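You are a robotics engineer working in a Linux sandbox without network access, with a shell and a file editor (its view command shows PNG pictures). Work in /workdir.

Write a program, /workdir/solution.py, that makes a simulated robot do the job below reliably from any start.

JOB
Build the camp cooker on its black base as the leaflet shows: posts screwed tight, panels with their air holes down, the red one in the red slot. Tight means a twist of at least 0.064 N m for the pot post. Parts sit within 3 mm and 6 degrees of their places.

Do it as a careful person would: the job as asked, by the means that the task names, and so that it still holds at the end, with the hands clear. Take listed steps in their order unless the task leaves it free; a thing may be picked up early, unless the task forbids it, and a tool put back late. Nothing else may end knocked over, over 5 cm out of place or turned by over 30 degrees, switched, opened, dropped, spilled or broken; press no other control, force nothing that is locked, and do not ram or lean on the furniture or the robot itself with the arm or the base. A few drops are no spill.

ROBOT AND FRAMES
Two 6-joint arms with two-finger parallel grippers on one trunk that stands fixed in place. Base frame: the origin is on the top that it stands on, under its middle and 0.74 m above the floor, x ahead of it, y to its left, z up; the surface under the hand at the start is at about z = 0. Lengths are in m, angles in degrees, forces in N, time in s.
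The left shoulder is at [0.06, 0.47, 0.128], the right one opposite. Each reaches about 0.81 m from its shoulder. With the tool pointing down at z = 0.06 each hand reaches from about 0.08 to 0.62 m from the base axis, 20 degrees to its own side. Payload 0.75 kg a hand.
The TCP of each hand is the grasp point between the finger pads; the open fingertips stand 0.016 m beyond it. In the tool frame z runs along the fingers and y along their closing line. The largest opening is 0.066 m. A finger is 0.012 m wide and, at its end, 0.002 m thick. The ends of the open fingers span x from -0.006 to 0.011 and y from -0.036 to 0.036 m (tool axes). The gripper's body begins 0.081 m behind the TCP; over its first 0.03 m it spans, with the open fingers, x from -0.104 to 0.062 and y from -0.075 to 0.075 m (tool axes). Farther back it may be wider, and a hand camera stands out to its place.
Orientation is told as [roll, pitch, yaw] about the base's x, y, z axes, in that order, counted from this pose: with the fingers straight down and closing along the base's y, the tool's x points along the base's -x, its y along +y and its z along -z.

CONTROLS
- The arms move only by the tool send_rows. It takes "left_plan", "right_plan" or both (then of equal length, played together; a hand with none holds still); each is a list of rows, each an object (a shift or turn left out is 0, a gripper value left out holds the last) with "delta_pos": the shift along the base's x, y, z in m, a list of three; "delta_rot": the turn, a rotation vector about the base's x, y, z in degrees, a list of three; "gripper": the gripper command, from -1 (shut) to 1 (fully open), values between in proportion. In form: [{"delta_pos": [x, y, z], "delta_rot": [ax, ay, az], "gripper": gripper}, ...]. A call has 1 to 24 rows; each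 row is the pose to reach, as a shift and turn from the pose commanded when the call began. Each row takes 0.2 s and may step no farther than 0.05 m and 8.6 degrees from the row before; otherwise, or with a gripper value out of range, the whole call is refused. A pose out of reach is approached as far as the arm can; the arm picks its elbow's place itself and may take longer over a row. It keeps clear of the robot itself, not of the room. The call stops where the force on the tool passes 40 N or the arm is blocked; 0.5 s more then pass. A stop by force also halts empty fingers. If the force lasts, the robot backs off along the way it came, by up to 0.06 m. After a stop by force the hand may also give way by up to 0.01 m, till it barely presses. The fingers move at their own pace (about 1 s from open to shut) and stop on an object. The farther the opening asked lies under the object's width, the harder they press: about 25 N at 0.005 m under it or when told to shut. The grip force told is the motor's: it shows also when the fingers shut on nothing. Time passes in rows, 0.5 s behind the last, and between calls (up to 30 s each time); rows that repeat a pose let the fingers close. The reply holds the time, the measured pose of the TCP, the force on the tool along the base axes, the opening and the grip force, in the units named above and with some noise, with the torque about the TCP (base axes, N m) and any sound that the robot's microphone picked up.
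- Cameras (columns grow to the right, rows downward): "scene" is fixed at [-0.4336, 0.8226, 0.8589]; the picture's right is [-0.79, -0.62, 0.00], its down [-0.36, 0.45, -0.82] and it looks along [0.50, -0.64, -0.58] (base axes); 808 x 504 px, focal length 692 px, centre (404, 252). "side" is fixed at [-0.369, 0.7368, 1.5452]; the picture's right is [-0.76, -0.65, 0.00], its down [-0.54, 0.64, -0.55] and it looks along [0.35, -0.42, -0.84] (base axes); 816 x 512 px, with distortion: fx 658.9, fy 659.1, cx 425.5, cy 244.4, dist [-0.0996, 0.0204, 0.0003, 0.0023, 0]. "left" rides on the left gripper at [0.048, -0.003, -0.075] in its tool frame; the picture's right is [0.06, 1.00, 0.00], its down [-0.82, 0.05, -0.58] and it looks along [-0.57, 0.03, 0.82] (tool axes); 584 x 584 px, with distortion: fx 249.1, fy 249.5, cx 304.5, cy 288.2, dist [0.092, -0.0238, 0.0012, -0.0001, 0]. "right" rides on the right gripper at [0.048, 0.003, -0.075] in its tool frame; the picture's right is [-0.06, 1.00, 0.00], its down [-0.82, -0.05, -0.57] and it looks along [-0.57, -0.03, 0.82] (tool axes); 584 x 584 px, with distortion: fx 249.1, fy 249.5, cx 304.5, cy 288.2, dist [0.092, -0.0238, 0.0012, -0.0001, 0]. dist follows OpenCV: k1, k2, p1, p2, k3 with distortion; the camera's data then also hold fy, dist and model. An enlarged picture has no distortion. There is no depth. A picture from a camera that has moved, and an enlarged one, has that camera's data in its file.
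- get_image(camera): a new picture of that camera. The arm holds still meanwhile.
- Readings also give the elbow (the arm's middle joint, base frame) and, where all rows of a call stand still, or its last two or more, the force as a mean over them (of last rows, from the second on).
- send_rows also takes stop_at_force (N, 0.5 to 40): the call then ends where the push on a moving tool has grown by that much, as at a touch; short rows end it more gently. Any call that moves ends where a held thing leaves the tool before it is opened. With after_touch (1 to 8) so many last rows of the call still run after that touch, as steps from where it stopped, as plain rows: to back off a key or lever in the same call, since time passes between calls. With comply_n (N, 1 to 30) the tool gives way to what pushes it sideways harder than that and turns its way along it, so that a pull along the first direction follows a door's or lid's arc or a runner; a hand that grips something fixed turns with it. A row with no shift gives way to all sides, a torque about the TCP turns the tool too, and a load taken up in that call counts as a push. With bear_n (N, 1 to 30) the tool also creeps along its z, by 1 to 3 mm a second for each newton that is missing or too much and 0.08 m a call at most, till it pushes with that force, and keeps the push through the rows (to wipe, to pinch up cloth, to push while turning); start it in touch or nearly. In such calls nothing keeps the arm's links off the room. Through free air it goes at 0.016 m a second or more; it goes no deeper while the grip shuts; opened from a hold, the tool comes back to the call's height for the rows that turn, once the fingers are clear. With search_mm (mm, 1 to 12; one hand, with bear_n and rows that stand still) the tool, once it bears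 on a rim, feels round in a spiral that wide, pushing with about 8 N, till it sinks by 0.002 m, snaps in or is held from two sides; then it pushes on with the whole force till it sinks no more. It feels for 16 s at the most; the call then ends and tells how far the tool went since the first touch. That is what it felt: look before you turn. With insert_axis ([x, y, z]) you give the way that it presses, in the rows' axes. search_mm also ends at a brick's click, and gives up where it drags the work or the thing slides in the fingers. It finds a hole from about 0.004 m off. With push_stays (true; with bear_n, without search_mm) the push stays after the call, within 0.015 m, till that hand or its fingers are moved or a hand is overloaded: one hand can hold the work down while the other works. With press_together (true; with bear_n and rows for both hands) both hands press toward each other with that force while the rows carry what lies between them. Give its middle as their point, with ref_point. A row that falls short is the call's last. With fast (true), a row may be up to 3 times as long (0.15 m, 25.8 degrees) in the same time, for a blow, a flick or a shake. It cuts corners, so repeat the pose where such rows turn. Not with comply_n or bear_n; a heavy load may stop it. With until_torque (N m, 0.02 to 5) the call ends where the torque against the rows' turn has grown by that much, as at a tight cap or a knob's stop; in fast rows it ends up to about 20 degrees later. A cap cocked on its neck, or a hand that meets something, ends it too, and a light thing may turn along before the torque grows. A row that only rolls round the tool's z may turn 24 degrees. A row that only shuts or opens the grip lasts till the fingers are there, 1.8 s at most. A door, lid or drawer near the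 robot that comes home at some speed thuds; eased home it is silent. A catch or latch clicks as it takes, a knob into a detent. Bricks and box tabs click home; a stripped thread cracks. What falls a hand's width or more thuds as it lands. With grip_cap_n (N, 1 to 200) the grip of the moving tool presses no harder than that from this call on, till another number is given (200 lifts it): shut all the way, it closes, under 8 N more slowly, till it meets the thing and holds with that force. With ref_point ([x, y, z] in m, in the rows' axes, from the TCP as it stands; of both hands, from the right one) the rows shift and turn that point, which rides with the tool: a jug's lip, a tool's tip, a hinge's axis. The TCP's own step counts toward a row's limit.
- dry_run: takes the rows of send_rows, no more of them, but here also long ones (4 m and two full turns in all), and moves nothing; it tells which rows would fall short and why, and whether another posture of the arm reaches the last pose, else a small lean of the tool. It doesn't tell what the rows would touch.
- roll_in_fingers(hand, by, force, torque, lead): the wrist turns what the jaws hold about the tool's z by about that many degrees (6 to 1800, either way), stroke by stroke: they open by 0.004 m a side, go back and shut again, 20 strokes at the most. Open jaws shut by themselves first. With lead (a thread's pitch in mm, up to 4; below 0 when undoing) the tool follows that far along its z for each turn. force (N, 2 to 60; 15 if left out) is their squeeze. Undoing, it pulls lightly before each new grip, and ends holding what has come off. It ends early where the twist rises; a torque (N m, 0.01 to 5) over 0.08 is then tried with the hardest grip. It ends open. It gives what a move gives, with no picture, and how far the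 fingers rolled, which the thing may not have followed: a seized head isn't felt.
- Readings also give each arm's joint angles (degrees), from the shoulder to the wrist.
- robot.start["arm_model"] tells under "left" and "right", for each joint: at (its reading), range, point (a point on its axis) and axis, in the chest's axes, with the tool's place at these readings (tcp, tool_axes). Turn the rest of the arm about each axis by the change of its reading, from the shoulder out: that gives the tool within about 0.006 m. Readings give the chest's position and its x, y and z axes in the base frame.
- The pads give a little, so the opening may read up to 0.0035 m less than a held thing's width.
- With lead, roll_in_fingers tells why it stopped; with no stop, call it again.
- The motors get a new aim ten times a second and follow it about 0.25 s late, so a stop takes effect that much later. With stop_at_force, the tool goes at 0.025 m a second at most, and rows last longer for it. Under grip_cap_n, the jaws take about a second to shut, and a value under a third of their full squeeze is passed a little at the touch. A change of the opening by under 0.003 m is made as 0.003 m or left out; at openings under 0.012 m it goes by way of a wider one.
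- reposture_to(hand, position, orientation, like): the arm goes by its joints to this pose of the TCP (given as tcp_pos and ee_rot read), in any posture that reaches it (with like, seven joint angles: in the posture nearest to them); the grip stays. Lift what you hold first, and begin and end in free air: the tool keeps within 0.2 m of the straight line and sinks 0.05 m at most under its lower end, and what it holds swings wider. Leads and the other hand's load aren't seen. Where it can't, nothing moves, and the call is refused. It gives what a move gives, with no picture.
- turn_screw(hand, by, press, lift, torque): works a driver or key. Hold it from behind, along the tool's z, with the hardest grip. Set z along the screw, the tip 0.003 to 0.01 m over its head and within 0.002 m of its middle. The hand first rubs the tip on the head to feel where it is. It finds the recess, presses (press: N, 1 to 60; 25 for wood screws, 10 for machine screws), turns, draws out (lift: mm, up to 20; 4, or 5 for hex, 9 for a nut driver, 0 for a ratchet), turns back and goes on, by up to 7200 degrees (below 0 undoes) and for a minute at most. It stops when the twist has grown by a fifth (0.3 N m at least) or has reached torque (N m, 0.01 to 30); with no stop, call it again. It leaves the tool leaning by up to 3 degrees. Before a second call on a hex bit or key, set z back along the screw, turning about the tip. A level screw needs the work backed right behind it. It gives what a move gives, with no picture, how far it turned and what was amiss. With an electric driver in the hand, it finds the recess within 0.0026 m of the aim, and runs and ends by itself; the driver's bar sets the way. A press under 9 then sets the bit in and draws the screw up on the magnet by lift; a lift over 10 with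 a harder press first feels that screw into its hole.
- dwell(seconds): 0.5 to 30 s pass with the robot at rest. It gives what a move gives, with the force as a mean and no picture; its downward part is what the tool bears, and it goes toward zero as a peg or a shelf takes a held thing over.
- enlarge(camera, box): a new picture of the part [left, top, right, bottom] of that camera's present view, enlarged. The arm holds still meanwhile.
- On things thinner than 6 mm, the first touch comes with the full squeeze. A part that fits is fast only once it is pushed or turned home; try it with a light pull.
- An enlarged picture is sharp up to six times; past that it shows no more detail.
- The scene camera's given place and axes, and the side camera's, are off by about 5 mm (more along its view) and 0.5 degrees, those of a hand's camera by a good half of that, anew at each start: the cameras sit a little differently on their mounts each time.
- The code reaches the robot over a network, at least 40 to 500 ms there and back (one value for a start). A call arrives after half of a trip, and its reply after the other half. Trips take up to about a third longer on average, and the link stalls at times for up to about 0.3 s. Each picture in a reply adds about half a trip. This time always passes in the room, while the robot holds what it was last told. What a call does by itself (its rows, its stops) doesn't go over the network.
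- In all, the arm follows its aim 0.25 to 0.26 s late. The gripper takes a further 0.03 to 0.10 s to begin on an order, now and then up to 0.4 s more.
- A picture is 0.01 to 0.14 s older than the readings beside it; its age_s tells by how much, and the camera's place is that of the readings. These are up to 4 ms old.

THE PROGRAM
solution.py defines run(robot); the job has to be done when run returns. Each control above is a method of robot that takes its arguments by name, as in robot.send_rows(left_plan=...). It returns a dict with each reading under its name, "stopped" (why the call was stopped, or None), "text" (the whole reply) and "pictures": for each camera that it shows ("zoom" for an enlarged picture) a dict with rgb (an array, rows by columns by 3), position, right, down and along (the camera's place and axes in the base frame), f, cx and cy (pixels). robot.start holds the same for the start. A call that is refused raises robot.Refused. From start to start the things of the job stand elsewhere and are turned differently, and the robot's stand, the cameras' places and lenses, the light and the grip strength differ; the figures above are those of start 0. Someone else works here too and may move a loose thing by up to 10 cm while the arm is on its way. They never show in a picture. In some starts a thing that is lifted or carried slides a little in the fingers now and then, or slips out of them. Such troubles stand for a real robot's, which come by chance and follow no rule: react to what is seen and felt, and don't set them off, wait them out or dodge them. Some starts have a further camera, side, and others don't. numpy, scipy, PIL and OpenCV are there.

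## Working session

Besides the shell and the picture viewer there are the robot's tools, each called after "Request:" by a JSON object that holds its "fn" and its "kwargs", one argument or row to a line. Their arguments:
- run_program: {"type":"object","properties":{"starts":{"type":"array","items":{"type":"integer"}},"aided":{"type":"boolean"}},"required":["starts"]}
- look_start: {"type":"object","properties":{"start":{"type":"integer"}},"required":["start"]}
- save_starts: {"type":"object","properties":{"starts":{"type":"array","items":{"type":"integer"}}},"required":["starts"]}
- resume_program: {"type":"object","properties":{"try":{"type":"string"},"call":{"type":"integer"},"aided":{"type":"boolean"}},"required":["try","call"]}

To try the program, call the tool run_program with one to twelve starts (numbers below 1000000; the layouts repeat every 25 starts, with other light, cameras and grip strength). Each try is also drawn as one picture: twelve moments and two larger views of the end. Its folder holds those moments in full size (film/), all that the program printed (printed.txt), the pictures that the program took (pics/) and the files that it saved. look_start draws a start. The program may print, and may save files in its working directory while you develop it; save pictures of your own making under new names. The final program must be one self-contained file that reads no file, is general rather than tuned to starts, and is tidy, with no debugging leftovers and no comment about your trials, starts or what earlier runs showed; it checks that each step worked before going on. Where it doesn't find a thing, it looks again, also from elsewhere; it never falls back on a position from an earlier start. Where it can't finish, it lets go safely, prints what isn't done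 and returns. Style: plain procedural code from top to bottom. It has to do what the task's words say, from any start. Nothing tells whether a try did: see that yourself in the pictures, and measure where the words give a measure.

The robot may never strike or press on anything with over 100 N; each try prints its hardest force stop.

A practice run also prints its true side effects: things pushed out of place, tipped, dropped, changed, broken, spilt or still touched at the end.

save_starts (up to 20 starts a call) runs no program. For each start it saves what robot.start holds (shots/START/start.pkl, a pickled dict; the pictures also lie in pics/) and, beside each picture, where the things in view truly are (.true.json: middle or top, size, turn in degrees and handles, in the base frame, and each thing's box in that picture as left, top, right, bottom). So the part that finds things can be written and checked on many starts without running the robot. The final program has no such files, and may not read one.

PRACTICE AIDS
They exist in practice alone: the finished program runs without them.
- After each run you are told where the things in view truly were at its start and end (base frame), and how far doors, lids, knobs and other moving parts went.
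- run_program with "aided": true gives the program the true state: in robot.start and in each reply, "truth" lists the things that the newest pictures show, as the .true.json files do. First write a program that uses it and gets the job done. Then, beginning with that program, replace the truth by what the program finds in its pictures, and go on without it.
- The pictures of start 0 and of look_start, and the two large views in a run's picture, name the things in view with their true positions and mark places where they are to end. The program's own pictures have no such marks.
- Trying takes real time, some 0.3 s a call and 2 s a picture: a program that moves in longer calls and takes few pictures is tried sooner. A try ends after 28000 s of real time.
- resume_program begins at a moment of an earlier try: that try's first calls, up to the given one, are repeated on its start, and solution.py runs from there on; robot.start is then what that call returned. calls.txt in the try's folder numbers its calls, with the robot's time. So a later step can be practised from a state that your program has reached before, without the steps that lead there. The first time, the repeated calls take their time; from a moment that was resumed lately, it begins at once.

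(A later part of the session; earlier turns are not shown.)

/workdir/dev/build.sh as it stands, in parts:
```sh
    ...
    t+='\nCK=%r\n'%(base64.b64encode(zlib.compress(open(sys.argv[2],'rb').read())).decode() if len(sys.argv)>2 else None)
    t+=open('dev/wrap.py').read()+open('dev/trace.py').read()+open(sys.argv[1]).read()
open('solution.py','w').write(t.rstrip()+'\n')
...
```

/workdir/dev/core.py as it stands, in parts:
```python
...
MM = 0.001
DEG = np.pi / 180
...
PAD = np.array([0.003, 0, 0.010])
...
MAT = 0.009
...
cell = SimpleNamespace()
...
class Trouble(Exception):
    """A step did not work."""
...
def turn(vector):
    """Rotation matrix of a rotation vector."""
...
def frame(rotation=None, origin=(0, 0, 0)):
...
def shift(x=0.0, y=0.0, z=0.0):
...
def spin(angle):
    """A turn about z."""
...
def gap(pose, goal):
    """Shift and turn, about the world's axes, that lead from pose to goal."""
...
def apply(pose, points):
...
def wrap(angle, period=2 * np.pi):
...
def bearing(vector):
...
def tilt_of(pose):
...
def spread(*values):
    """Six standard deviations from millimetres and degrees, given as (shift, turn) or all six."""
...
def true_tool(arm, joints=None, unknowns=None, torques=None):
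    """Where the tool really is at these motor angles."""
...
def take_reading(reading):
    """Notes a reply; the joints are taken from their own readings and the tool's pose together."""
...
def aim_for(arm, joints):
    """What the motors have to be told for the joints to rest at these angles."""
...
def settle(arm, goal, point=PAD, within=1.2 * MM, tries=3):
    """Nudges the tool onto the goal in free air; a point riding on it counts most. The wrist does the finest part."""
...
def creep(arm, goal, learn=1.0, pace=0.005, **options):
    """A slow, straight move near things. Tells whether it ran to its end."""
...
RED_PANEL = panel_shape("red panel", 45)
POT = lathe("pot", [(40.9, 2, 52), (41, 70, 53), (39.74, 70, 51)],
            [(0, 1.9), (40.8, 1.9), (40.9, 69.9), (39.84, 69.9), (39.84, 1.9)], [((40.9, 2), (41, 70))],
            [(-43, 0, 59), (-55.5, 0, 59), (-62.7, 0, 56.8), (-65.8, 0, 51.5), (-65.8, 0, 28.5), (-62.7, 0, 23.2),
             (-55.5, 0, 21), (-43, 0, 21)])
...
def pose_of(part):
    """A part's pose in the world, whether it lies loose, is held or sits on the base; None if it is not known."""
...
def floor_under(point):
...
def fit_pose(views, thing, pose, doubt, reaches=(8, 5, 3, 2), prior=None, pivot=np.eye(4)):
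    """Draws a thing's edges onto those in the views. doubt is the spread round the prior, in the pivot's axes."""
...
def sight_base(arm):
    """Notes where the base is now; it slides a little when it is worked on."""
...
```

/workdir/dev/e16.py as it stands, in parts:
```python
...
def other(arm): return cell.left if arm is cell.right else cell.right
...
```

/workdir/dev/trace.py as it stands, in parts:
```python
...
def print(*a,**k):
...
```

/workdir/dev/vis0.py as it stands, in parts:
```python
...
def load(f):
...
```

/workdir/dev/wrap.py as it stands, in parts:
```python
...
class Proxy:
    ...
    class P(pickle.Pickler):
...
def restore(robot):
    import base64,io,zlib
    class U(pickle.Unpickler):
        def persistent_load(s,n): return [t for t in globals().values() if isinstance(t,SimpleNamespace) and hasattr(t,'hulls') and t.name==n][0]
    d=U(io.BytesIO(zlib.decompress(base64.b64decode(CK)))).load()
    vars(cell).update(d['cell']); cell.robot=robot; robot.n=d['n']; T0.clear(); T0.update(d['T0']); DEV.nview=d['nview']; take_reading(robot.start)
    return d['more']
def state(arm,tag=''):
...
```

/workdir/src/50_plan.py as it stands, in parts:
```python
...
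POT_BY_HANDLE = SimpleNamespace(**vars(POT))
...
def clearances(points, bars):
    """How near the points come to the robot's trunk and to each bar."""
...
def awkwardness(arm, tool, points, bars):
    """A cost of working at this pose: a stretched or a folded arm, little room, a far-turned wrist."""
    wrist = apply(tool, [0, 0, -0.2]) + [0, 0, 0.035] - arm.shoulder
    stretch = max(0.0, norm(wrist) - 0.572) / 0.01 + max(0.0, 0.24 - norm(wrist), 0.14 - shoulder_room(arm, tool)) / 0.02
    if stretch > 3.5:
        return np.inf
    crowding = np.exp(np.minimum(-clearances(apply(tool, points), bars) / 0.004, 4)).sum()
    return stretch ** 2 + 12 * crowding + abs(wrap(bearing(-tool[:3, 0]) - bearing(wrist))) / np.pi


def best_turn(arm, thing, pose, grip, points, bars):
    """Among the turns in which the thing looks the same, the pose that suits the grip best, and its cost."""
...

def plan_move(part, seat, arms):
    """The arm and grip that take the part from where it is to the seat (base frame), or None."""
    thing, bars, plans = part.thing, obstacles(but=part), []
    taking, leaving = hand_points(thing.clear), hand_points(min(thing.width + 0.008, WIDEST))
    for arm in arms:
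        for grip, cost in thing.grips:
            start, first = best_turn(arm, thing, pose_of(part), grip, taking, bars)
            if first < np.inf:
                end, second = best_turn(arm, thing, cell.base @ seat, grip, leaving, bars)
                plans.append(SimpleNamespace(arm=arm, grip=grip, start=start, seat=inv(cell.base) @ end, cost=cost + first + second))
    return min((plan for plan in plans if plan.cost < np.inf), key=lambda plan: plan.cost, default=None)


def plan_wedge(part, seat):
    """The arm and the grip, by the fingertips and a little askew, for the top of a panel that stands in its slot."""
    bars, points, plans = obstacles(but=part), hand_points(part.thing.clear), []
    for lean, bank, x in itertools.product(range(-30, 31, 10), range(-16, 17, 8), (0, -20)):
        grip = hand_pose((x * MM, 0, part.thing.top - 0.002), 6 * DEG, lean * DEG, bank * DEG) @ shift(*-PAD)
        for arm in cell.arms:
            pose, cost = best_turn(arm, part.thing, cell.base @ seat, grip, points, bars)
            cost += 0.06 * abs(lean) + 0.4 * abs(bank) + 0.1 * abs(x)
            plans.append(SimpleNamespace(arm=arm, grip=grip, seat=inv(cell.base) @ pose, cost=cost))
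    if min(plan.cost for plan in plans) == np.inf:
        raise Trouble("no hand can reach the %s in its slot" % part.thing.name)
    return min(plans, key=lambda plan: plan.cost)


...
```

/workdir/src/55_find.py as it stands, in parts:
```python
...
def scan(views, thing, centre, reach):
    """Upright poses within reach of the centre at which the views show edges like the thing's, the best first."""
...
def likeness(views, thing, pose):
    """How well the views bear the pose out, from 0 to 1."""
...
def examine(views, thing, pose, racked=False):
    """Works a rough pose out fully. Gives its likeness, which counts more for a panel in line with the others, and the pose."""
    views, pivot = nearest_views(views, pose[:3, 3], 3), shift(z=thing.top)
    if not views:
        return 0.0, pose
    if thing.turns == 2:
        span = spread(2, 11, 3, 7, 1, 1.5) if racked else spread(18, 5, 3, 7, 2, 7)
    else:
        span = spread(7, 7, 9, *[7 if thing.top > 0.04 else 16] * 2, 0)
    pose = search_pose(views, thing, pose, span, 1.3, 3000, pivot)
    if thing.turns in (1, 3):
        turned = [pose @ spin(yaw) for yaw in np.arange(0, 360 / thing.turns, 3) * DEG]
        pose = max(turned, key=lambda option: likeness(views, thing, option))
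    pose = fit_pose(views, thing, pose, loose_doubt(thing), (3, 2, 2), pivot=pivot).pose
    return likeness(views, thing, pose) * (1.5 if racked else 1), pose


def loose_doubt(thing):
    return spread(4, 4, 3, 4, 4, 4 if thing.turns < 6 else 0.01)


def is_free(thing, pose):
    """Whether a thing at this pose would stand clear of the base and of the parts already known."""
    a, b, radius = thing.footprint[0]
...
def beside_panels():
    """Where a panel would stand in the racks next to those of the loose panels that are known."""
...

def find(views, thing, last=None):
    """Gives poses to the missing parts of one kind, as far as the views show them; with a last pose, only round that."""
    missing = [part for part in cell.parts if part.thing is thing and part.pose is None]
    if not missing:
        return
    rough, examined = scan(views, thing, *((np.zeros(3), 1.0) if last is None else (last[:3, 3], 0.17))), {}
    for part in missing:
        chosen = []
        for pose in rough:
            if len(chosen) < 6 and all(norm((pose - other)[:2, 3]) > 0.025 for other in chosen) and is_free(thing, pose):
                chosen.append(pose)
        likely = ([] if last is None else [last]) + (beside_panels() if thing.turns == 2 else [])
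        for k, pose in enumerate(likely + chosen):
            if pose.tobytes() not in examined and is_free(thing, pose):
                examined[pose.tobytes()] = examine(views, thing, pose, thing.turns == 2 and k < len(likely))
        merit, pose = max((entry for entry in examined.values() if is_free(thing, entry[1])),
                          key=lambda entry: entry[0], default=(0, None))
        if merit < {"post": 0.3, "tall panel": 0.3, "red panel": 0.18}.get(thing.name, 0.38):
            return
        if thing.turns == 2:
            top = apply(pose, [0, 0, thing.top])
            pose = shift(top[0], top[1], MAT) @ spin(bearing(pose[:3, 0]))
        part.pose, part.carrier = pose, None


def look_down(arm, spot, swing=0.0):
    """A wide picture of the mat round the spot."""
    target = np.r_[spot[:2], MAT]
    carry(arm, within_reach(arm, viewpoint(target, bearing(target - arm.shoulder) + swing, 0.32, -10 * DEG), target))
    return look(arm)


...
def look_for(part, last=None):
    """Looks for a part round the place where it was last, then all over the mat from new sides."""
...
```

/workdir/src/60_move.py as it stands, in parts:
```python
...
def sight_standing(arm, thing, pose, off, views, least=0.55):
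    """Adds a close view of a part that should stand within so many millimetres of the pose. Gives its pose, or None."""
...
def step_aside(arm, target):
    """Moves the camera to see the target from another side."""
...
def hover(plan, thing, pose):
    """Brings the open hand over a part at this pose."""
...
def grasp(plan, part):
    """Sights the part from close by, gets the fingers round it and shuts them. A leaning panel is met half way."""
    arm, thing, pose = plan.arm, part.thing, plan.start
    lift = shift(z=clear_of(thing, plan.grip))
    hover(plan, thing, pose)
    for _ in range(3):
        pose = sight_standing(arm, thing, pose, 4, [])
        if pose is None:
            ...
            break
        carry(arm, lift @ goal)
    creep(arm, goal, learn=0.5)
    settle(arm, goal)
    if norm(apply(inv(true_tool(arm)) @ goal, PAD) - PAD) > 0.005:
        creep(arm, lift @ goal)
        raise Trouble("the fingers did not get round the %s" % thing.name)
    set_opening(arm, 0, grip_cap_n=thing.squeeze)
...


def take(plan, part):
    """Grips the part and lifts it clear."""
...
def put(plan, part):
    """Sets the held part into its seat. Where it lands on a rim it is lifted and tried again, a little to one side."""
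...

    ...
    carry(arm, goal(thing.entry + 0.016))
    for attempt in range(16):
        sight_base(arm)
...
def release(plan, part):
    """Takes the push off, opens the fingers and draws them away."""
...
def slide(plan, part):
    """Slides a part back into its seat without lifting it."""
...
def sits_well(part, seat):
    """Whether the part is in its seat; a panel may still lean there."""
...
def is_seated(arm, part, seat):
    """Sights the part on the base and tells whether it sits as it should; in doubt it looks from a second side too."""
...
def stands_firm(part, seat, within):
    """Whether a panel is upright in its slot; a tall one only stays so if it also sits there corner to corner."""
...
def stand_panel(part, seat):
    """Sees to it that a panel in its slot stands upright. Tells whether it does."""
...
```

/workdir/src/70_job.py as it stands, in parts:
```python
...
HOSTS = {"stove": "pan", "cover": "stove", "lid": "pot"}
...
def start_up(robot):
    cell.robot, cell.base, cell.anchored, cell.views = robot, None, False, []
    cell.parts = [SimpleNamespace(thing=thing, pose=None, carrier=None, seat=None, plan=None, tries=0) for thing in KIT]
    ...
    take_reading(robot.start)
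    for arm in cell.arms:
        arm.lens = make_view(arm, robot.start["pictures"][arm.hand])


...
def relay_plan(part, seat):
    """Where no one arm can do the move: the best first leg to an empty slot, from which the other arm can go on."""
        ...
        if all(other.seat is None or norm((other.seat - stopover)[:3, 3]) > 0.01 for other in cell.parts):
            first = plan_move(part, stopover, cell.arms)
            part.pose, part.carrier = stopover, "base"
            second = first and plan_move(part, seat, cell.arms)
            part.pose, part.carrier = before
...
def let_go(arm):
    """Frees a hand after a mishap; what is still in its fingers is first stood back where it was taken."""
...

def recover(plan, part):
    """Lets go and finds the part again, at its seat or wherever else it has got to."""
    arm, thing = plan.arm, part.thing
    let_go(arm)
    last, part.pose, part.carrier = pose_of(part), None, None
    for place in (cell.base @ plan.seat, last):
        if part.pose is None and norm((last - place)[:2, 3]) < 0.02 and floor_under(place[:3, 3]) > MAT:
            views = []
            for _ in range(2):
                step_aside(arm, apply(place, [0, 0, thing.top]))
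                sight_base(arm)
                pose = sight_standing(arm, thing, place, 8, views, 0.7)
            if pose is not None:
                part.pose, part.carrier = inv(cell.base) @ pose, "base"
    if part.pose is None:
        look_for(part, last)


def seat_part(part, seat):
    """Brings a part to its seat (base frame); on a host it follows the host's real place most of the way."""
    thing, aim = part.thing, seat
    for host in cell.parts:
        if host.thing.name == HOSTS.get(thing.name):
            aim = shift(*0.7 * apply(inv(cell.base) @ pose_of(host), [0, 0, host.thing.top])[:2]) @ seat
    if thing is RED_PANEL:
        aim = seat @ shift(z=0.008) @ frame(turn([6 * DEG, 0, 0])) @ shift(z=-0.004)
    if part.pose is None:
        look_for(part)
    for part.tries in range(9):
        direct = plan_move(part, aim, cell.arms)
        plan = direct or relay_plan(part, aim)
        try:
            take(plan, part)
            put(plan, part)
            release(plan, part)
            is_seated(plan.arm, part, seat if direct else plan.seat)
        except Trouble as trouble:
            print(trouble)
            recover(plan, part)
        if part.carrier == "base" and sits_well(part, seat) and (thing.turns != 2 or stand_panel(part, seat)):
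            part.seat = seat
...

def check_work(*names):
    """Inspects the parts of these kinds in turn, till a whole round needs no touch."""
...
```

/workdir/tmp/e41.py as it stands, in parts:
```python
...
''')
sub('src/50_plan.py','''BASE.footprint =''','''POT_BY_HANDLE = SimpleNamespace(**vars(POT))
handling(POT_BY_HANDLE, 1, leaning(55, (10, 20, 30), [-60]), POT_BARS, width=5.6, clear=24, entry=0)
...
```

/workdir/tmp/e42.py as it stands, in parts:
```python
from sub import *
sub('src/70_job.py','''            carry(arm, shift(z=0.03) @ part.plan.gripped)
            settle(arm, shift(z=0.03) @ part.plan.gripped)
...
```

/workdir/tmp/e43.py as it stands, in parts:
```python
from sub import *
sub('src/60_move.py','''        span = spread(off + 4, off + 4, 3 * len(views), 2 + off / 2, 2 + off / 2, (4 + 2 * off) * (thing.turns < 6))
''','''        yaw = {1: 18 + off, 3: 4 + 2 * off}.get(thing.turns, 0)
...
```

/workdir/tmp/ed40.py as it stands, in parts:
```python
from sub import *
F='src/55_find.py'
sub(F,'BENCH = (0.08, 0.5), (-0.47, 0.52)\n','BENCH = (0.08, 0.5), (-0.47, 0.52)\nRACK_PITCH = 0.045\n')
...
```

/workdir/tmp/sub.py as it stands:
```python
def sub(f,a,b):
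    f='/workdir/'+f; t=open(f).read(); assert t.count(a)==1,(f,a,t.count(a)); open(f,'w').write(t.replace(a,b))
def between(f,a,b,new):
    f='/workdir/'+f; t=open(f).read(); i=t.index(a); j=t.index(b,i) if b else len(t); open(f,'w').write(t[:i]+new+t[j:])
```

```bash
cd /workdir; cat > tmp/st.py <<'E'
import glob,re,collections,numpy as np
G=[];P=collections.defaultdict(list);B=[];N=0
for f in sorted(glob.glob('/workdir/runs/03[347]_start*/trace.txt')):
    L=open(f).read().split('\n'); run=f.split('/')[-2]
    if run in('037_start209','037_start215','037_start205','037_start220','037_start201'): continue
    name=None;mode=None;cr=None
    for i,l in enumerate(L):
        if l.startswith(' take'): name=re.match(r' take (.*?) c\d',l)[1]; mode='take'
        if mode=='take' and l.startswith('   settle') and L[i-1].startswith('   creep'):
            g=lambda s:[float(x) for x in re.search(r'off \[(.*?)\]',s)[1].split()[:3]]+[float(re.search(r'F \[(.*?)\]',s)[1].split()[2])]
            G.append((run,name,g(L[i-1]),g(l))); mode=None
        if l.startswith(' put'): mode='put'; n=0
        if mode=='put' and l.startswith('   settle'): n+=1
        if mode=='put' and (l.startswith(' release') or 'RECOVER' in l): P[name].append(n if l.startswith(' rel') else -n); mode=None
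        m=re.search(r'fit\d+ c(\d+) v\[(\d+)\] base share (\S+) n (\d+)',l)
        if m and name:
            N+=1
            if not(float(m[3])>0.55 and int(m[4])>25): B.append((run,name,m[1],m[3],m[4]))
a=np.array([g[2] for g in G]); b=np.array([g[3] for g in G])
for k,x in(('creep',a),('settle',b)): print(k,'z',np.percentile(x[:,2],[0,1,50,99,100]),'xy',np.percentile(np.hypot(x[:,0],x[:,1]),[50,99,100]),'Fz',np.percentile(x[:,3],[0,1,50,99,100]))
print([g for g in G if g[3][2]>2.2 or g[3][3]>12])
for k,v in P.items(): print(k,sorted(collections.Counter(v).items()))
print(N,len(B),B[:40])
E
python3 tmp/st.py | cut -c1-1800
```

```text
creep z [-10.     -7.304  -0.3    22.9    46.2  ] xy [ 0.94339811  6.13383583 21.91072797] Fz [-0.8   -0.4    1.     4.204 13.   ]
settle z [-4.    -2.1   -0.2   22.452 46.2  ] xy [ 0.70710678  6.37491747 21.91072797] Fz [-2.3   -2.     0.6    7.032 21.2  ]
[('033_start126', 'pan', [-1.0, 1.0, 4.0, 13.0], [-0.9, 1.2, 4.1, 21.2]), ('033_start127', 'lid', [1.2, -0.5, 27.2, 0.9], [0.9, -0.4, 26.9, -0.6]), ('033_start127', 'lid', [-4.0, 13.1, 36.9, 0.3], [-4.0, 13.1, 36.9, 0.3]), ('033_start127', 'lid', [-4.5, 18.3, 46.2, 0.5], [-4.5, 18.3, 46.2, 0.5]), ('033_start127', 'lid', [18.2, -12.2, 19.7, 4.1], [18.2, -12.2, 19.7, 4.1]), ('033_start127', 'lid', [0.1, 2.2, 17.1, 1.5], [-0.2, 2.6, 16.6, 1.0]), ('033_start127', 'lid', [0.5, 7.6, 22.9, 0.8], [0.2, 7.7, 22.5, -0.4]), ('033_start133', 'lid', [0.4, 0.7, 22.9, 1.5], [0.4, 0.7, 22.4, 0.5]), ('033_start133', 'lid', [-10.3, 6.0, 36.1, 0.0], [-10.3, 6.0, 36.1, 0.0]), ('033_start137', 'post', [-0.6, 0.0, -8.0, 1.0], [0.6, 0.8, 2.5, 1.0]), ('033_start137', 'lid', [1.3, -1.1, 1.0, 0.5], [0.2, -0.3, -1.5, 14.2]), ('034_start140', 'tall panel', [0.3, -1.7, 3.4, 5.5], [1.2, 0.5, 3.3, 14.6]), ('034_start141',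 'post', [1.1, 1.2, -0.5, 0.9], [1.3, 0.6, 3.4, -2.3]), ('034_start142', 'ring', [0.2, 1.4, -1.2, 0.6], [1.3, -0.1, 2.3, -0.7]), ('034_start142', 'tall panel', [0.6, -1.4, 3.1, 2.2], [0.5, -0.9, 3.1, 9.0]), ('037_start204', 'tall panel', [-0.9, -0.6, -1.4, 1.1], [1.1, 0.0, 2.8, -0.4])]
post [(1, 59), (2, 14), (3, 3), (4, 3), (7, 2)]
pan [(1, 27)]
stove [(1, 21), (2, 9), (4, 1)]
cover [(1, 25), (2, 8)]
ring [(1, 25), (2, 2)]
tall panel [(0, 1), (1, 140), (2, 14)]
red panel [(1, 20), (2, 3), (3, 1), (4, 1)]
pot [(1, 23), (2, 4), (3, 1)]
lid [(0, 2), (1, 25), (2, 3)]
2872 61 [('033_start126', 'lid', '742', '0.48', '52'), ('033_start126', 'lid', '742', '0.43', '47'), ('033_start129', 'tall panel', '542', '0.49', '72'), ('033_start129', 'tall panel', '542', '0.49', '72'), ('033_start129', 'tall panel', '550', '0.50', '86'), ('033_start129', 'tall panel', '550', '0.50', '85'), ('033_start135', 'tall panel', '606', '0.54', '89'), ('033_start135', 'tall panel', '606', '0.54', '89'), ('034_start139', 'lid', '698', '0.00', '0'), ('034_start139', 'lid', '698', '0.00', '0'), ('034_start139', 'lid', '707', '0.00', '0'), ('034_start139', 'lid', '707', '0.00', '0'), ('034_start141', 'tall panel', '470', '0.52', '75'), ('034_start141', 'tall panel', '470', '0.53', '75'), ('034_start142', 'lid', '705', '1.00', '12'), ('034_start142', 'lid', '705', '1.00', '12'), ('034_start142', 'lid', '714', '1.00', '13'), ('034_start142', 'lid', '714', '1.00', '12'), ('034_start143', 'lid', '754', '0.00', '0'), ('034_start143', 'lid', '754', '0.00', '0'), ('034_start144', 'tall panel', '484', '0.51', '64'), ('034_start144', 'tall panel', '484', '0.51', '64'), ('034_start144', 'lid', '807', '0.00', '0'), ('034_start144', 'lid', '807', '0.00', '0'), ('034_start146', 'lid', '739', '0.00', '0'), ('034_start146',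 'lid', '739', '0.00', '0'), ('034_start147', 'lid', '885', '0.00', '0'), ('034_start147', 'lid', '885', '0.00', '0'), ('034_start148', 'lid', '677', '0.00', '0'), ('034_start148', 'lid', '677', '0.00', '0'), ('034_start149', 'lid', '783', '0.00', '0'), ('034_start149', 'lid', '783', '0.00', '0'), ('034_start152', 'lid', '686', '1.00', '7'), ('034_start152', 'lid', '686', '1.00', '8'), ('034_start158', 'lid', '723', '0.00', '0'), ('034_start158', 'lid', '723', '0.00', '0'), ('034_start158', 'lid', '732', '0.00', '0'), ('034_start158', 'lid', '732', '0.00', '
```

```bash
cd /workdir; cat > tmp/movers.py <<'E'
import pickle,glob,sys,numpy as np
for f in sorted(sum([glob.glob(f'/workdir/runs/{r}_start*/log.pkl') for r in sys.argv[1:]],[])):
    d=pickle.load(open(f,'rb')); hands={}; known=[dict(t) for t in d['start']['truth']]; hist=[]
    for e in d['log']:
        r=e['r']
        for h in ('left','right'):
            if h+'_tcp_pos' in r: hands[h]=(np.array(r[h+'_tcp_pos']),r[h+'_finger_force'])
        for t in r.get('truth') or []:
            same=[k for k in known if k['name']==t['name']]
            c=np.array(t['centre'])
            if not same: known.append(dict(t)); continue
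            if len(same)>1:
                others=[x['centre'] for x in r['truth'] if x['name']==t['name']]
                m=min(same,key=lambda k:np.linalg.norm(c-k['centre']))
                if np.linalg.norm(c-m['centre'])>0.012:
                    free=[k for k in same if min(np.linalg.norm(np.array(o)-k['centre']) for o in others)>0.012]
                    if free: m=min(free,key=lambda k:np.linalg.norm(c-k['centre']))
            else: m=same[0]
            dd=c-m['centre']
            if np.linalg.norm(dd)>0.015 and abs(dd[2])<0.012 and t['foot_top_z'][0]<0.012 and m['foot_top_z'][0]<0.012 and all(F<3 for p,F in hands.values()):
                print(f.split('/')[-2],e['n'],t['name'],m['centre'],'->',t['centre'],'yaw',m['yaw'],t['yaw'],'hand dist %.2f'%min(np.linalg.norm(p-m['centre']) for p,F in hands.values()))
            m.update(t)
E
python3 tmp/movers.py 025 032 033 034 037 | cut -c1-200 | head -40
```

```text
033_start129 1252 blue brew lid [0.227, 0.338, 0.024] -> [0.298, 0.329, 0.024] yaw -76.0 -75.0 hand dist 0.05
034_start140 330 pot ring [0.223, -0.368, 0.02] -> [0.287, -0.384, 0.02] yaw -25.0 -27.0 hand dist 0.07
034_start140 331 pot ring [0.287, -0.384, 0.02] -> [0.303, -0.387, 0.02] yaw -27.0 -27.0 hand dist 0.05
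034_start141 533 tall windscreen panel [0.408, 0.244, 0.052] -> [0.407, 0.264, 0.046] yaw 1.0 0.0 hand dist 0.08
034_start142 308 copper filler cover [0.34, -0.22, 0.018] -> [0.283, -0.22, 0.018] yaw -90.0 -92.0 hand dist 0.05
034_start142 309 copper filler cover [0.283, -0.22, 0.018] -> [0.26, -0.22, 0.018] yaw -92.0 -91.0 hand dist 0.08
034_start152 252 priming pan [0.163, -0.205, 0.013] -> [0.108, -0.224, 0.008] yaw 167.0 173.0 hand dist 0.06
037_start213 848 blue brew pot [0.41, -0.31, 0.044] -> [0.409, -0.259, 0.044] yaw -90.0 -91.0 hand dist 0.10
```

```bash
cd /workdir/tmp && cat > e2.py <<'E'
from sub import *
P='src/50_plan.py'
sub(P,'''    crowding = np.exp(np.minimum(-clearances(apply(tool, points), bars) / 0.004, 4)).sum()
    return stretch ** 2 + 12 * crowding + abs(wrap(bearing(-tool[:3, 0]) - bearing(wrist))) / np.pi
''','''    crowding = np.exp(np.minimum(-clearances(apply(tool, points), bars) / 0.004, 4)).sum()
    repeats = sum(np.exp(-norm(gap(tool, snag) / spread(30, 35)) ** 2) for snag in cell.snags)
    return stretch ** 2 + 12 * crowding + 4 * repeats + abs(wrap(bearing(-tool[:3, 0]) - bearing(wrist))) / np.pi
''')
sub(P,'a stretched or a folded arm, little room, a far-turned wrist.','a stretched or folded arm, little room, a grip that has just failed, a far-turned wrist.')
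sub(P,'''def plan_move(part, seat, arms):''','''def mat_behind(part):
    """Where a part lies on the bare top, the raised mat may begin right behind it."""
    x, y, z = pose_of(part)[:3, 3]
    middle = np.array([x + 0.6 * part.thing.footprint[0][2] + 1.0, y, MAT])
    return [(middle, middle, 1.0)] if z < MAT / 2 else []


def plan_move(part, seat):''')
sub(P,'''    for arm in arms:
        for grip, cost in thing.grips:
            start, first = best_turn(arm, thing, pose_of(part), grip, taking, bars)''','''    for arm in cell.arms:
        for grip, cost in thing.grips:
            start, first = best_turn(arm, thing, pose_of(part), grip, taking, bars + mat_behind(part))''')
sub(P,'plans.append(SimpleNamespace(arm=arm, grip=grip, seat=inv(cell.base) @ pose, cost=cost))','plans.append(SimpleNamespace(arm=arm, grip=grip, start=pose, seat=inv(cell.base) @ pose, cost=cost))')
F='src/55_find.py'
sub(F,'''    pose = fit_pose(views, thing, pose, loose_doubt(thing), (3, 2, 2), pivot=pivot).pose
    return likeness(views, thing, pose) * (1.5 if racked else 1), pose
''','''    pose = fit_pose(views, thing, pose, loose_doubt(thing), (3, 2, 2), pivot=pivot).pose
    merit = likeness(views, thing, pose) * (1.5 if racked else 1)
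    if apply(pose, thing.points)[:, 2].min() < -0.007 or (thing.turns == 2 and tilt_of(pose) > 13 * DEG):
        merit /= 2
    return merit, upright_under(apply(pose, [0, 0, thing.top]), pose) if thing.turns == 2 else pose


def upright_under(point, pose):
    return shift(point[0], point[1], MAT) @ spin(bearing(pose[:3, 0]))
''')
between(F,'def find(views, thing','def look_down','''def find(views, thing, last=None):
    """Gives poses to the missing parts of one kind, as far as the views show them; with a last pose, only round that."""
    missing = [part for part in cell.parts if part.thing is thing and part.pose is None]
    if not missing:
        return
    centre, reach = (np.zeros(3), 1.0) if last is None else (last[:3, 3], 0.17)
    rough, examined = scan(views, thing, centre, reach), {}
    for part in missing:
        chosen = []
        for pose in rough:
            if len(chosen) < 6 and all(norm((pose - other)[:2, 3]) > 0.025 for other in chosen) and is_free(thing, pose):
                chosen.append(pose)
        racks = beside_panels() + ([] if last is None else [upright_under(centre, last)])
        racks = [pose for pose in racks if thing.turns == 2 and norm((pose[:3, 3] - centre)[:2]) < reach]
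        for k, pose in enumerate(racks + chosen):
            if pose.tobytes() not in examined and is_free(thing, pose):
                examined[pose.tobytes()] = examine(views, thing, pose, k < len(racks))
        merit, pose = max((entry for entry in examined.values() if is_free(thing, entry[1])),
                          key=lambda entry: entry[0], default=(0, None))
        if merit < {"post": 0.3, "tall panel": 0.3, "red panel": 0.18}.get(thing.name, 0.38):
            return
        part.pose, part.carrier = pose, None


''')
M='src/60_move.py'
sub(M,'''    creep(arm, goal, learn=0.5)
    settle(arm, goal)
    if norm(apply(inv(true_tool(arm)) @ goal, PAD) - PAD) > 0.005:
        creep(arm, lift @ goal)
''','''    blocked = not creep(arm, goal, learn=0.5) or (gap(goal, true_tool(arm))[2] > 0.0035 and arm.force[2] > 10)
    if not blocked:
        settle(arm, goal)
    if blocked or norm(apply(inv(true_tool(arm)) @ goal, PAD) - PAD) > 0.005:
        creep(arm, lift @ goal)
''')
sub(M,'for attempt in range(16):','for attempt in range(10):')
J='src/70_job.py'
sub(J,'cell.robot, cell.base, cell.anchored, cell.views = robot, None, False, []','cell.robot, cell.base, cell.anchored, cell.views, cell.snags = robot, None, False, [], []')
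sub(J,'first = plan_move(part, stopover, cell.arms)','first = plan_move(part, stopover)')
sub(J,'second = first and plan_move(part, seat, cell.arms)','second = first and plan_move(part, seat)')
between(J,'def recover(plan, part):','def check_work','''def recover(plan, part):
    """Lets go and finds the part again: at its seat, where it was taken, or wherever else it has got to."""
    arm, thing = plan.arm, part.thing
    let_go(arm)
    last, part.pose, part.carrier = pose_of(part), None, None
    place = min(cell.base @ plan.seat, plan.start, key=lambda place: norm((last - place)[:2, 3]))
    views = []
    for _ in range(2 if norm((last - place)[:2, 3]) < 0.025 else 0):
        step_aside(arm, apply(place, [0, 0, thing.top]))
        part.pose = None
        part.pose = sight_standing(arm, thing, place, 8, views, 0.7)
    if part.pose is None:
        look_for(part, last)
    elif floor_under(part.pose[:3, 3]) > MAT:
        part.pose, part.carrier = inv(cell.base) @ part.pose, "base"


def aim_at(part, seat, host):
    """Where a part is let go: on a host it follows the host's real place most of the way; the red panel starts aslant."""
    if host is not None:
        return shift(*0.7 * apply(inv(cell.base) @ pose_of(host), [0, 0, host.thing.top])[:2]) @ seat
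    if part.thing is RED_PANEL:
        return seat @ shift(z=0.008) @ frame(turn([6 * DEG, 0, 0])) @ shift(z=-0.004)
    return seat


def seat_part(part, seat):
    """Brings a part to its seat (base frame). Where it does not go in, the part that is to take it is looked at too."""
    thing = part.thing
    host = next((other for other in cell.parts if other.thing.name == HOSTS.get(thing.name)), None)
    if part.pose is None:
        look_for(part)
    for part.tries in range(7):
        direct = plan_move(part, aim_at(part, seat, host))
        plan = direct or relay_plan(part, aim_at(part, seat, host))
        try:
            take(plan, part)
            put(plan, part)
            release(plan, part)
            is_seated(plan.arm, part, seat if direct else plan.seat)
        except Trouble as trouble:
            print(trouble)
            cell.snags.append(plan.start @ plan.grip)
            recover(plan, part)
            if host is not None and part.carrier is None and not isinstance(trouble, Lost):
                inspect(host)
        if part.carrier == "base" and sits_well(part, seat) and (thing.turns != 2 or stand_panel(part, seat)):
            part.seat, cell.snags = seat, []
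            return
    raise Trouble("the %s would not stay in its seat" % thing.name)


def fit_part(thing, seat):
    """Seats a loose part of this kind: one that has been gripped before, or else the nearest."""
    loose = [part for part in cell.parts if part.thing is thing and part.seat is None]
    seat_part(min(loose, key=lambda part: (part.plan is None, np.inf if part.pose is None
                                           else norm(gap(pose_of(part), cell.base)[:2]))), seat)


def inspect(part):
    """Looks at a fitted part again and puts it right if it has shifted. Tells whether it needed no touch."""
    part.thing, part.tries = POT_BY_HANDLE if part.thing is POT else part.thing, 9
    thing, seat, seated = part.thing, part.seat, False
    if part.pose is None:
        seat_part(part, seat)
    plan = plan_wedge(part, seat) if thing.turns == 2 else plan_move(part, seat)
    if plan is None:
        raise Trouble("no hand can reach the %s" % thing.name)
    hover(plan, thing, cell.base @ plan.seat)
    try:
        seated = is_seated(plan.arm, part, seat)
    except Lost:
        recover(plan, part)
    if seated and (thing.turns != 2 or stands_firm(part, seat, 2.8 * MM)):
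        return True
    if thing is POT_BY_HANDLE and part.carrier == "base":
        plan.start = pose_of(part)
        slide(plan, part)
    elif not (seated and stand_panel(part, seat)):
        seat_part(part, seat)
    return False


''')
E
python3 e2.py && cd .. && grep -n "cell.arms)" src/*.py dev/planchk.py; sed -n 1,40p dev/planchk.py
```

```text
dev/planchk.py:29:        part=min(c,key=lambda p:p.pose[1,3]); t=time.time(); pl=plan_move(part,seat,cell.arms)
from off import *
import json,time
NAMES={'pot post':POST,'priming pan':PAN,'red can stove':STOVE,'copper filler cover':COVER,'pot ring':RING,'tall windscreen panel':TALL_PANEL,'low windscreen panel':RED_PANEL,'blue brew pot':POT,'blue brew lid':LID}
def setup(k):
    st=pickle.load(open(f'/workdir/shots/{k}/start.pkl','rb')); cell.left,cell.right=cell.arms=[new_arm(st,h) for h in('left','right')]
    T={}
    for f in ('scene','side','left','right'):
        try: J=json.load(open(f'/workdir/shots/{k}/pics/000_{f}.true.json'))
        except FileNotFoundError: continue
        for t in J['things']: T[(t['name'],tuple(t['centre']))]=t
    cell.parts=[]
    for t in T.values():
        c=t['centre']
        if t['name']=='cooker base': cell.base=shift(c[0],c[1],MAT)
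        else:
            th=NAMES[t['name']]; P=shift(c[0],c[1],c[2]-t['size'][2]/2)@spin((t['yaw']+(90 if th is RING else 180 if th is POT else 0))*DEG)
            if th is POT: P=P@shift(0.0145)
            cell.parts.append(SimpleNamespace(thing=th,pose=P,carrier=None))
slot=lambda a: spin(a*DEG)@shift(SLOT_RADIUS,0,PLATE)@spin(90*DEG)
SEATS=[(POST,spin(a*DEG)@shift(STUD_RADIUS,0,PLATE)) for a in(-120,0,120)]+[(PAN,shift(z=PLATE)),(STOVE,shift(z=PLATE+.0024)),(COVER,shift(z=PLATE+.0414)),(RING,shift(z=PLATE+.0695))]+[(TALL_PANEL,slot(a)) for a in(-60,-120,0,60,120)]+[(RED_PANEL,slot(180)),(POT,shift(z=PLATE+.0733)@spin(90*DEG)),(LID,shift(z=PLATE+.135))]
def describe(arm,T,th,w,part):
    q=posture(arm,T); return f'head {bearing(-T[:3,0])/DEG:5.0f} tilt {180-tilt_of(T)/DEG:3.0f} elb {q[2]/DEG:3.0f} roll {q[5]/DEG:4.0f} room {np.sort(clearances(apply(T,hand_points(w)),obstacles(part)))[:3]*1e3}'
if __name__=='__main__':
  for k in sys.argv[1:]:
    setup(k); print('start',k,cell.base[:2,3],len(cell.parts))
    for th,seat in SEATS:
        c=[p for p in cell.parts if p.thing is th and p.carrier is None]
        if not c: continue
        part=min(c,key=lambda p:p.pose[1,3]); t=time.time(); pl=plan_move(part,seat,cell.arms)
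        if pl is None: print(th.name,'NONE')
        else: print(f'{th.name:10s} {pl.arm.hand:5s} cost {pl.cost:5.1f} pick',describe(pl.arm,pl.start@pl.grip,th,th.clear,part),'| put',describe(pl.arm,cell.base@pl.seat@pl.grip,th,min(th.width+.008,WIDEST),part),f'{time.time()-t:.1f}s')
        part.pose,part.carrier=seat,'base'
```

```bash
cd /workdir/tmp && cat > e3.py <<'E'
from sub import *
J='src/70_job.py'
between(J,'    last, part.pose, part.carrier = pose_of(part), None, None\n    place','def aim_at','''    last = pose_of(part)
    place = min(cell.base @ plan.seat, plan.start, key=lambda place: norm((last - place)[:2, 3]))
    part.pose, part.carrier, views, pose = place, None, [], None
    for _ in range(2 if norm((last - place)[:2, 3]) < 0.025 else 0):
        step_aside(arm, apply(place, [0, 0, thing.top]))
        pose = sight_standing(arm, thing, place, 8, views, 0.7)
    if pose is None:
        return look_for(part, last)
    part.pose = pose
    if floor_under(pose[:3, 3]) > MAT:
        sight_base(arm)
        part.pose, part.carrier = inv(cell.base) @ pose, "base"


''')
sub('dev/wrap.py',"take_reading(robot.start)\n    return d['more']","""cell.snags=[]; old=[a.joints.copy() for a in cell.arms]; take_reading(robot.start)
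    for a,q in zip(cell.arms,old):
        if abs(a.joints-q).max()>0.5*DEG: a.lead=a.lead*0; a.bias=a.bias*0; a.aim=aim_for(a,a.joints)
    return d['more']""")
sub('dev/planchk.py','plan_move(part,seat,cell.arms)','plan_move(part,seat)')
sub('dev/planchk.py','    cell.parts=[]\n','    cell.parts=[]; cell.snags=[]\n')
E
python3 e3.py && cd .. && dev/build.sh dev/x3.py runs/037_start209/ck_21.pkl && cd dev && python3 planchk.py 1 15 | grep -E "start|pan "; sed -n '895,899p' ../runs/037_start209/calls.txt | cut -c1-150
```

```text
start 1 [ 0.34 -0.06] 15
pan        right cost  15.5 pick head   -28 tilt   0 elb 105 roll  108 room [20.34 59.68 61.06] | put head    30 tilt   0 elb  80 roll   23 room [3.9  4.98 5.61] 1.0s
start 15 [ 0.34 -0.06] 15
pan        right cost  14.8 pick head    71 tilt   0 elb 116 roll    9 room [26.2 71.5 71.5] | put head    90 tilt   0 elb  81 roll  -30 room [3.9  4.98 5.61] 1.0s
895 1395.3 s send_rows
896 1396.6 s send_rows
897 1398.8 s send_rows
898 1400.4 s send_rows
899 1404.0 s send_rows
```

Request:
{"fn": "resume_program", "kwargs": {
  "try": "037_start209",
  "call": 897,
  "aided": true
}}

```text
start 209: the program ran to its end; ended at 1693 s after 182 calls; force stops 0; side effects: none; picture: runs/038_start209/film.png
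truly, at the start (base frame, m): priming pan middle [0.159, -0.032, 0.013], turned -82.0 degrees; red can stove middle [0.43, -0.22, 0.032], turned -90.0 degrees; copper filler cover middle [0.34, -0.22, 0.018], turned -90.0 degrees; pot ring middle [0.201, -0.371, 0.02], turned -82.0 degrees; blue brew pot middle [0.41, -0.359, 0.044], turned -90.0 degrees; blue brew lid middle [0.24, 0.328, 0.024], turned -169.0 degrees; low windscreen panel middle [0.4, 0.1, 0.032], turned 0.0 degrees; tall windscreen panel middle [0.4, 0.148, 0.052], turned 0.0 degrees; tall windscreen panel middle [0.4, 0.193, 0.052], turned 0.0 degrees; tall windscreen panel middle [0.4, 0.238, 0.052], turned 0.0 degrees; tall windscreen panel middle [0.4, 0.283, 0.052], turned 0.0 degrees; tall windscreen panel middle [0.4, 0.328, 0.052], turned 0.0 degrees; pot post middle [0.265, 0.095, 0.051], turned -90.0 degrees; pot post middle [0.265, 0.15, 0.051], turned -90.0 degrees; pot post middle [0.265, 0.205, 0.051], turned -90.0 degrees; cooker base middle [0.335, -0.055, 0.02], turned -90.0 degrees
truly, at the end (base frame, m): priming pan middle [0.334, -0.057, 0.027], turned -125.0 degrees; red can stove middle [0.334, -0.056, 0.044], turned 0.0 degrees; copper filler cover middle [0.334, -0.057, 0.07], turned -165.0 degrees; pot ring middle [0.334, -0.056, 0.1], turned 30.0 degrees; blue brew pot middle [0.334, -0.072, 0.128], turned -91.0 degrees; blue brew lid middle [0.334, -0.058, 0.171], turned 103.0 degrees; low windscreen panel middle [0.257, -0.057, 0.042], turned -90.0 degrees; tall windscreen panel middle [0.374, -0.124, 0.062], turned -150.0 degrees; tall windscreen panel middle [0.296, -0.124, 0.062], turned -30.0 degrees; tall windscreen panel middle [0.413, -0.057, 0.062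], turned -90.0 degrees; tall windscreen panel middle [0.374, 0.011, 0.062], turned -30.0 degrees; tall windscreen panel middle [0.296, 0.011, 0.062], turned -150.0 degrees; pot post middle [0.311, -0.097, 0.061], turned -125.0 degrees; pot post middle [0.382, -0.057, 0.061], turned -75.0 degrees; pot post middle [0.311, -0.016, 0.061], turned -105.0 degrees; cooker base middle [0.335, -0.057, 0.02], turned -90.0 degrees
 RECOVER lid c852 t1483 Trouble('the lid did not go into its seat') open 15.9
 slide pot c874 t1527 right cost 7.1 lean 10
finished c953 t1687
```

```bash
cd /workdir && dev/build.sh dev/x3.py && cat tmp/ends.py tmp/steps.py | head -60
```

```text
import sys,re,glob; sys.path.insert(0,'/workdir/dev')
from off import *
N={'priming pan':'pan','red can stove':'stove','copper filler cover':'cover','pot ring':'ring','blue brew pot':'pot','blue brew lid':'lid'}
for f in sorted(glob.glob(f'/workdir/runs/{sys.argv[1]}_start*/trace.txt')):
    run=f.split('/')[-2]; d=loadrun(run); t=open(f,errors='ignore').read(); out=[]
    V=list(d['views'].values()); last=V[-1]
    # base centre from the mean of all things fixed to it
    for name,n in N.items():
        m=re.search(r'\n== '+n+r' c(\d+).*?checkpoint \d+ at call (\d+)',t,re.S)
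        if not m: continue
        c=int(m.group(2)); v=[v for v in V if v['call']>c][:1]
        if not v: continue
        v=v[0]; P=[p for k,p in v['parts'] if k==n][0]; me=apply(inv(v['base'])@P,[0,0,THING(n).top])[:2]*1e3
        w=[w for w in V if w['call']<=c and w['truth'] and any(x['name']==name for x in w['truth']) and any(x['name']=='cooker base' for x in w['truth'])][-1]
        T=w['truth']; b=[x for x in T if x['name']=='cooker base'][0]; x=[x for x in T if x['name']==name][0]
        tr=(np.array(x['centre'])-b['centre'])[:2]*1e3
        if n=='pot': tr-=14.5*np.array([np.cos(x['yaw']*DEG),np.sin(x['yaw']*DEG)])
        rel=re.findall(r'off_seat beside (\S+)[^\n]*\n release',m.group(0))
        out.append(f'{n} {"/".join(rel)} me({me[0]:.1f},{me[1]:.1f}) tr({tr[0]:.0f},{tr[1]:.0f})')
    print(run[-3:],' | '.join(out))
import sys,re,glob
for f in sorted(glob.glob(f'/workdir/runs/{sys.argv[1]}_start*/trace.txt')):
    t=open(f,errors='ignore').read(); out=[]
    for b in t.split('\n== ')[1:]:
        name=b.split('\n')[0]; nm=re.sub(r' c\d+ t\d+','',name).replace(' degrees','').replace('tightening the post at ','T').replace('post at ','P').replace('tall panel at ','W').replace('standing the panels upright','chk').replace('the last look at the panels','last').replace(' panel','')
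        a=b.count('\n take '); p=b.count('\n put '); w=b.count(' plan_wedge'); g=len(re.findall(r'grip +c\d+ t\d+ 0 ->',b)); o=len(re.findall(r'\n   creep',b))
        tries=sum(len(re.findall(r'off_seat[^\n]*\n(?= release|   creep)',x.split('\n release')[0]+'\n release')) for x in b.split('\n put ')[1:])
        out.append(f'{nm}:{a}/{tries}/{g-p}' if a else f'{nm}:{g}')
    print(f.split('/')[-2][-8:],' '.join(out))
```

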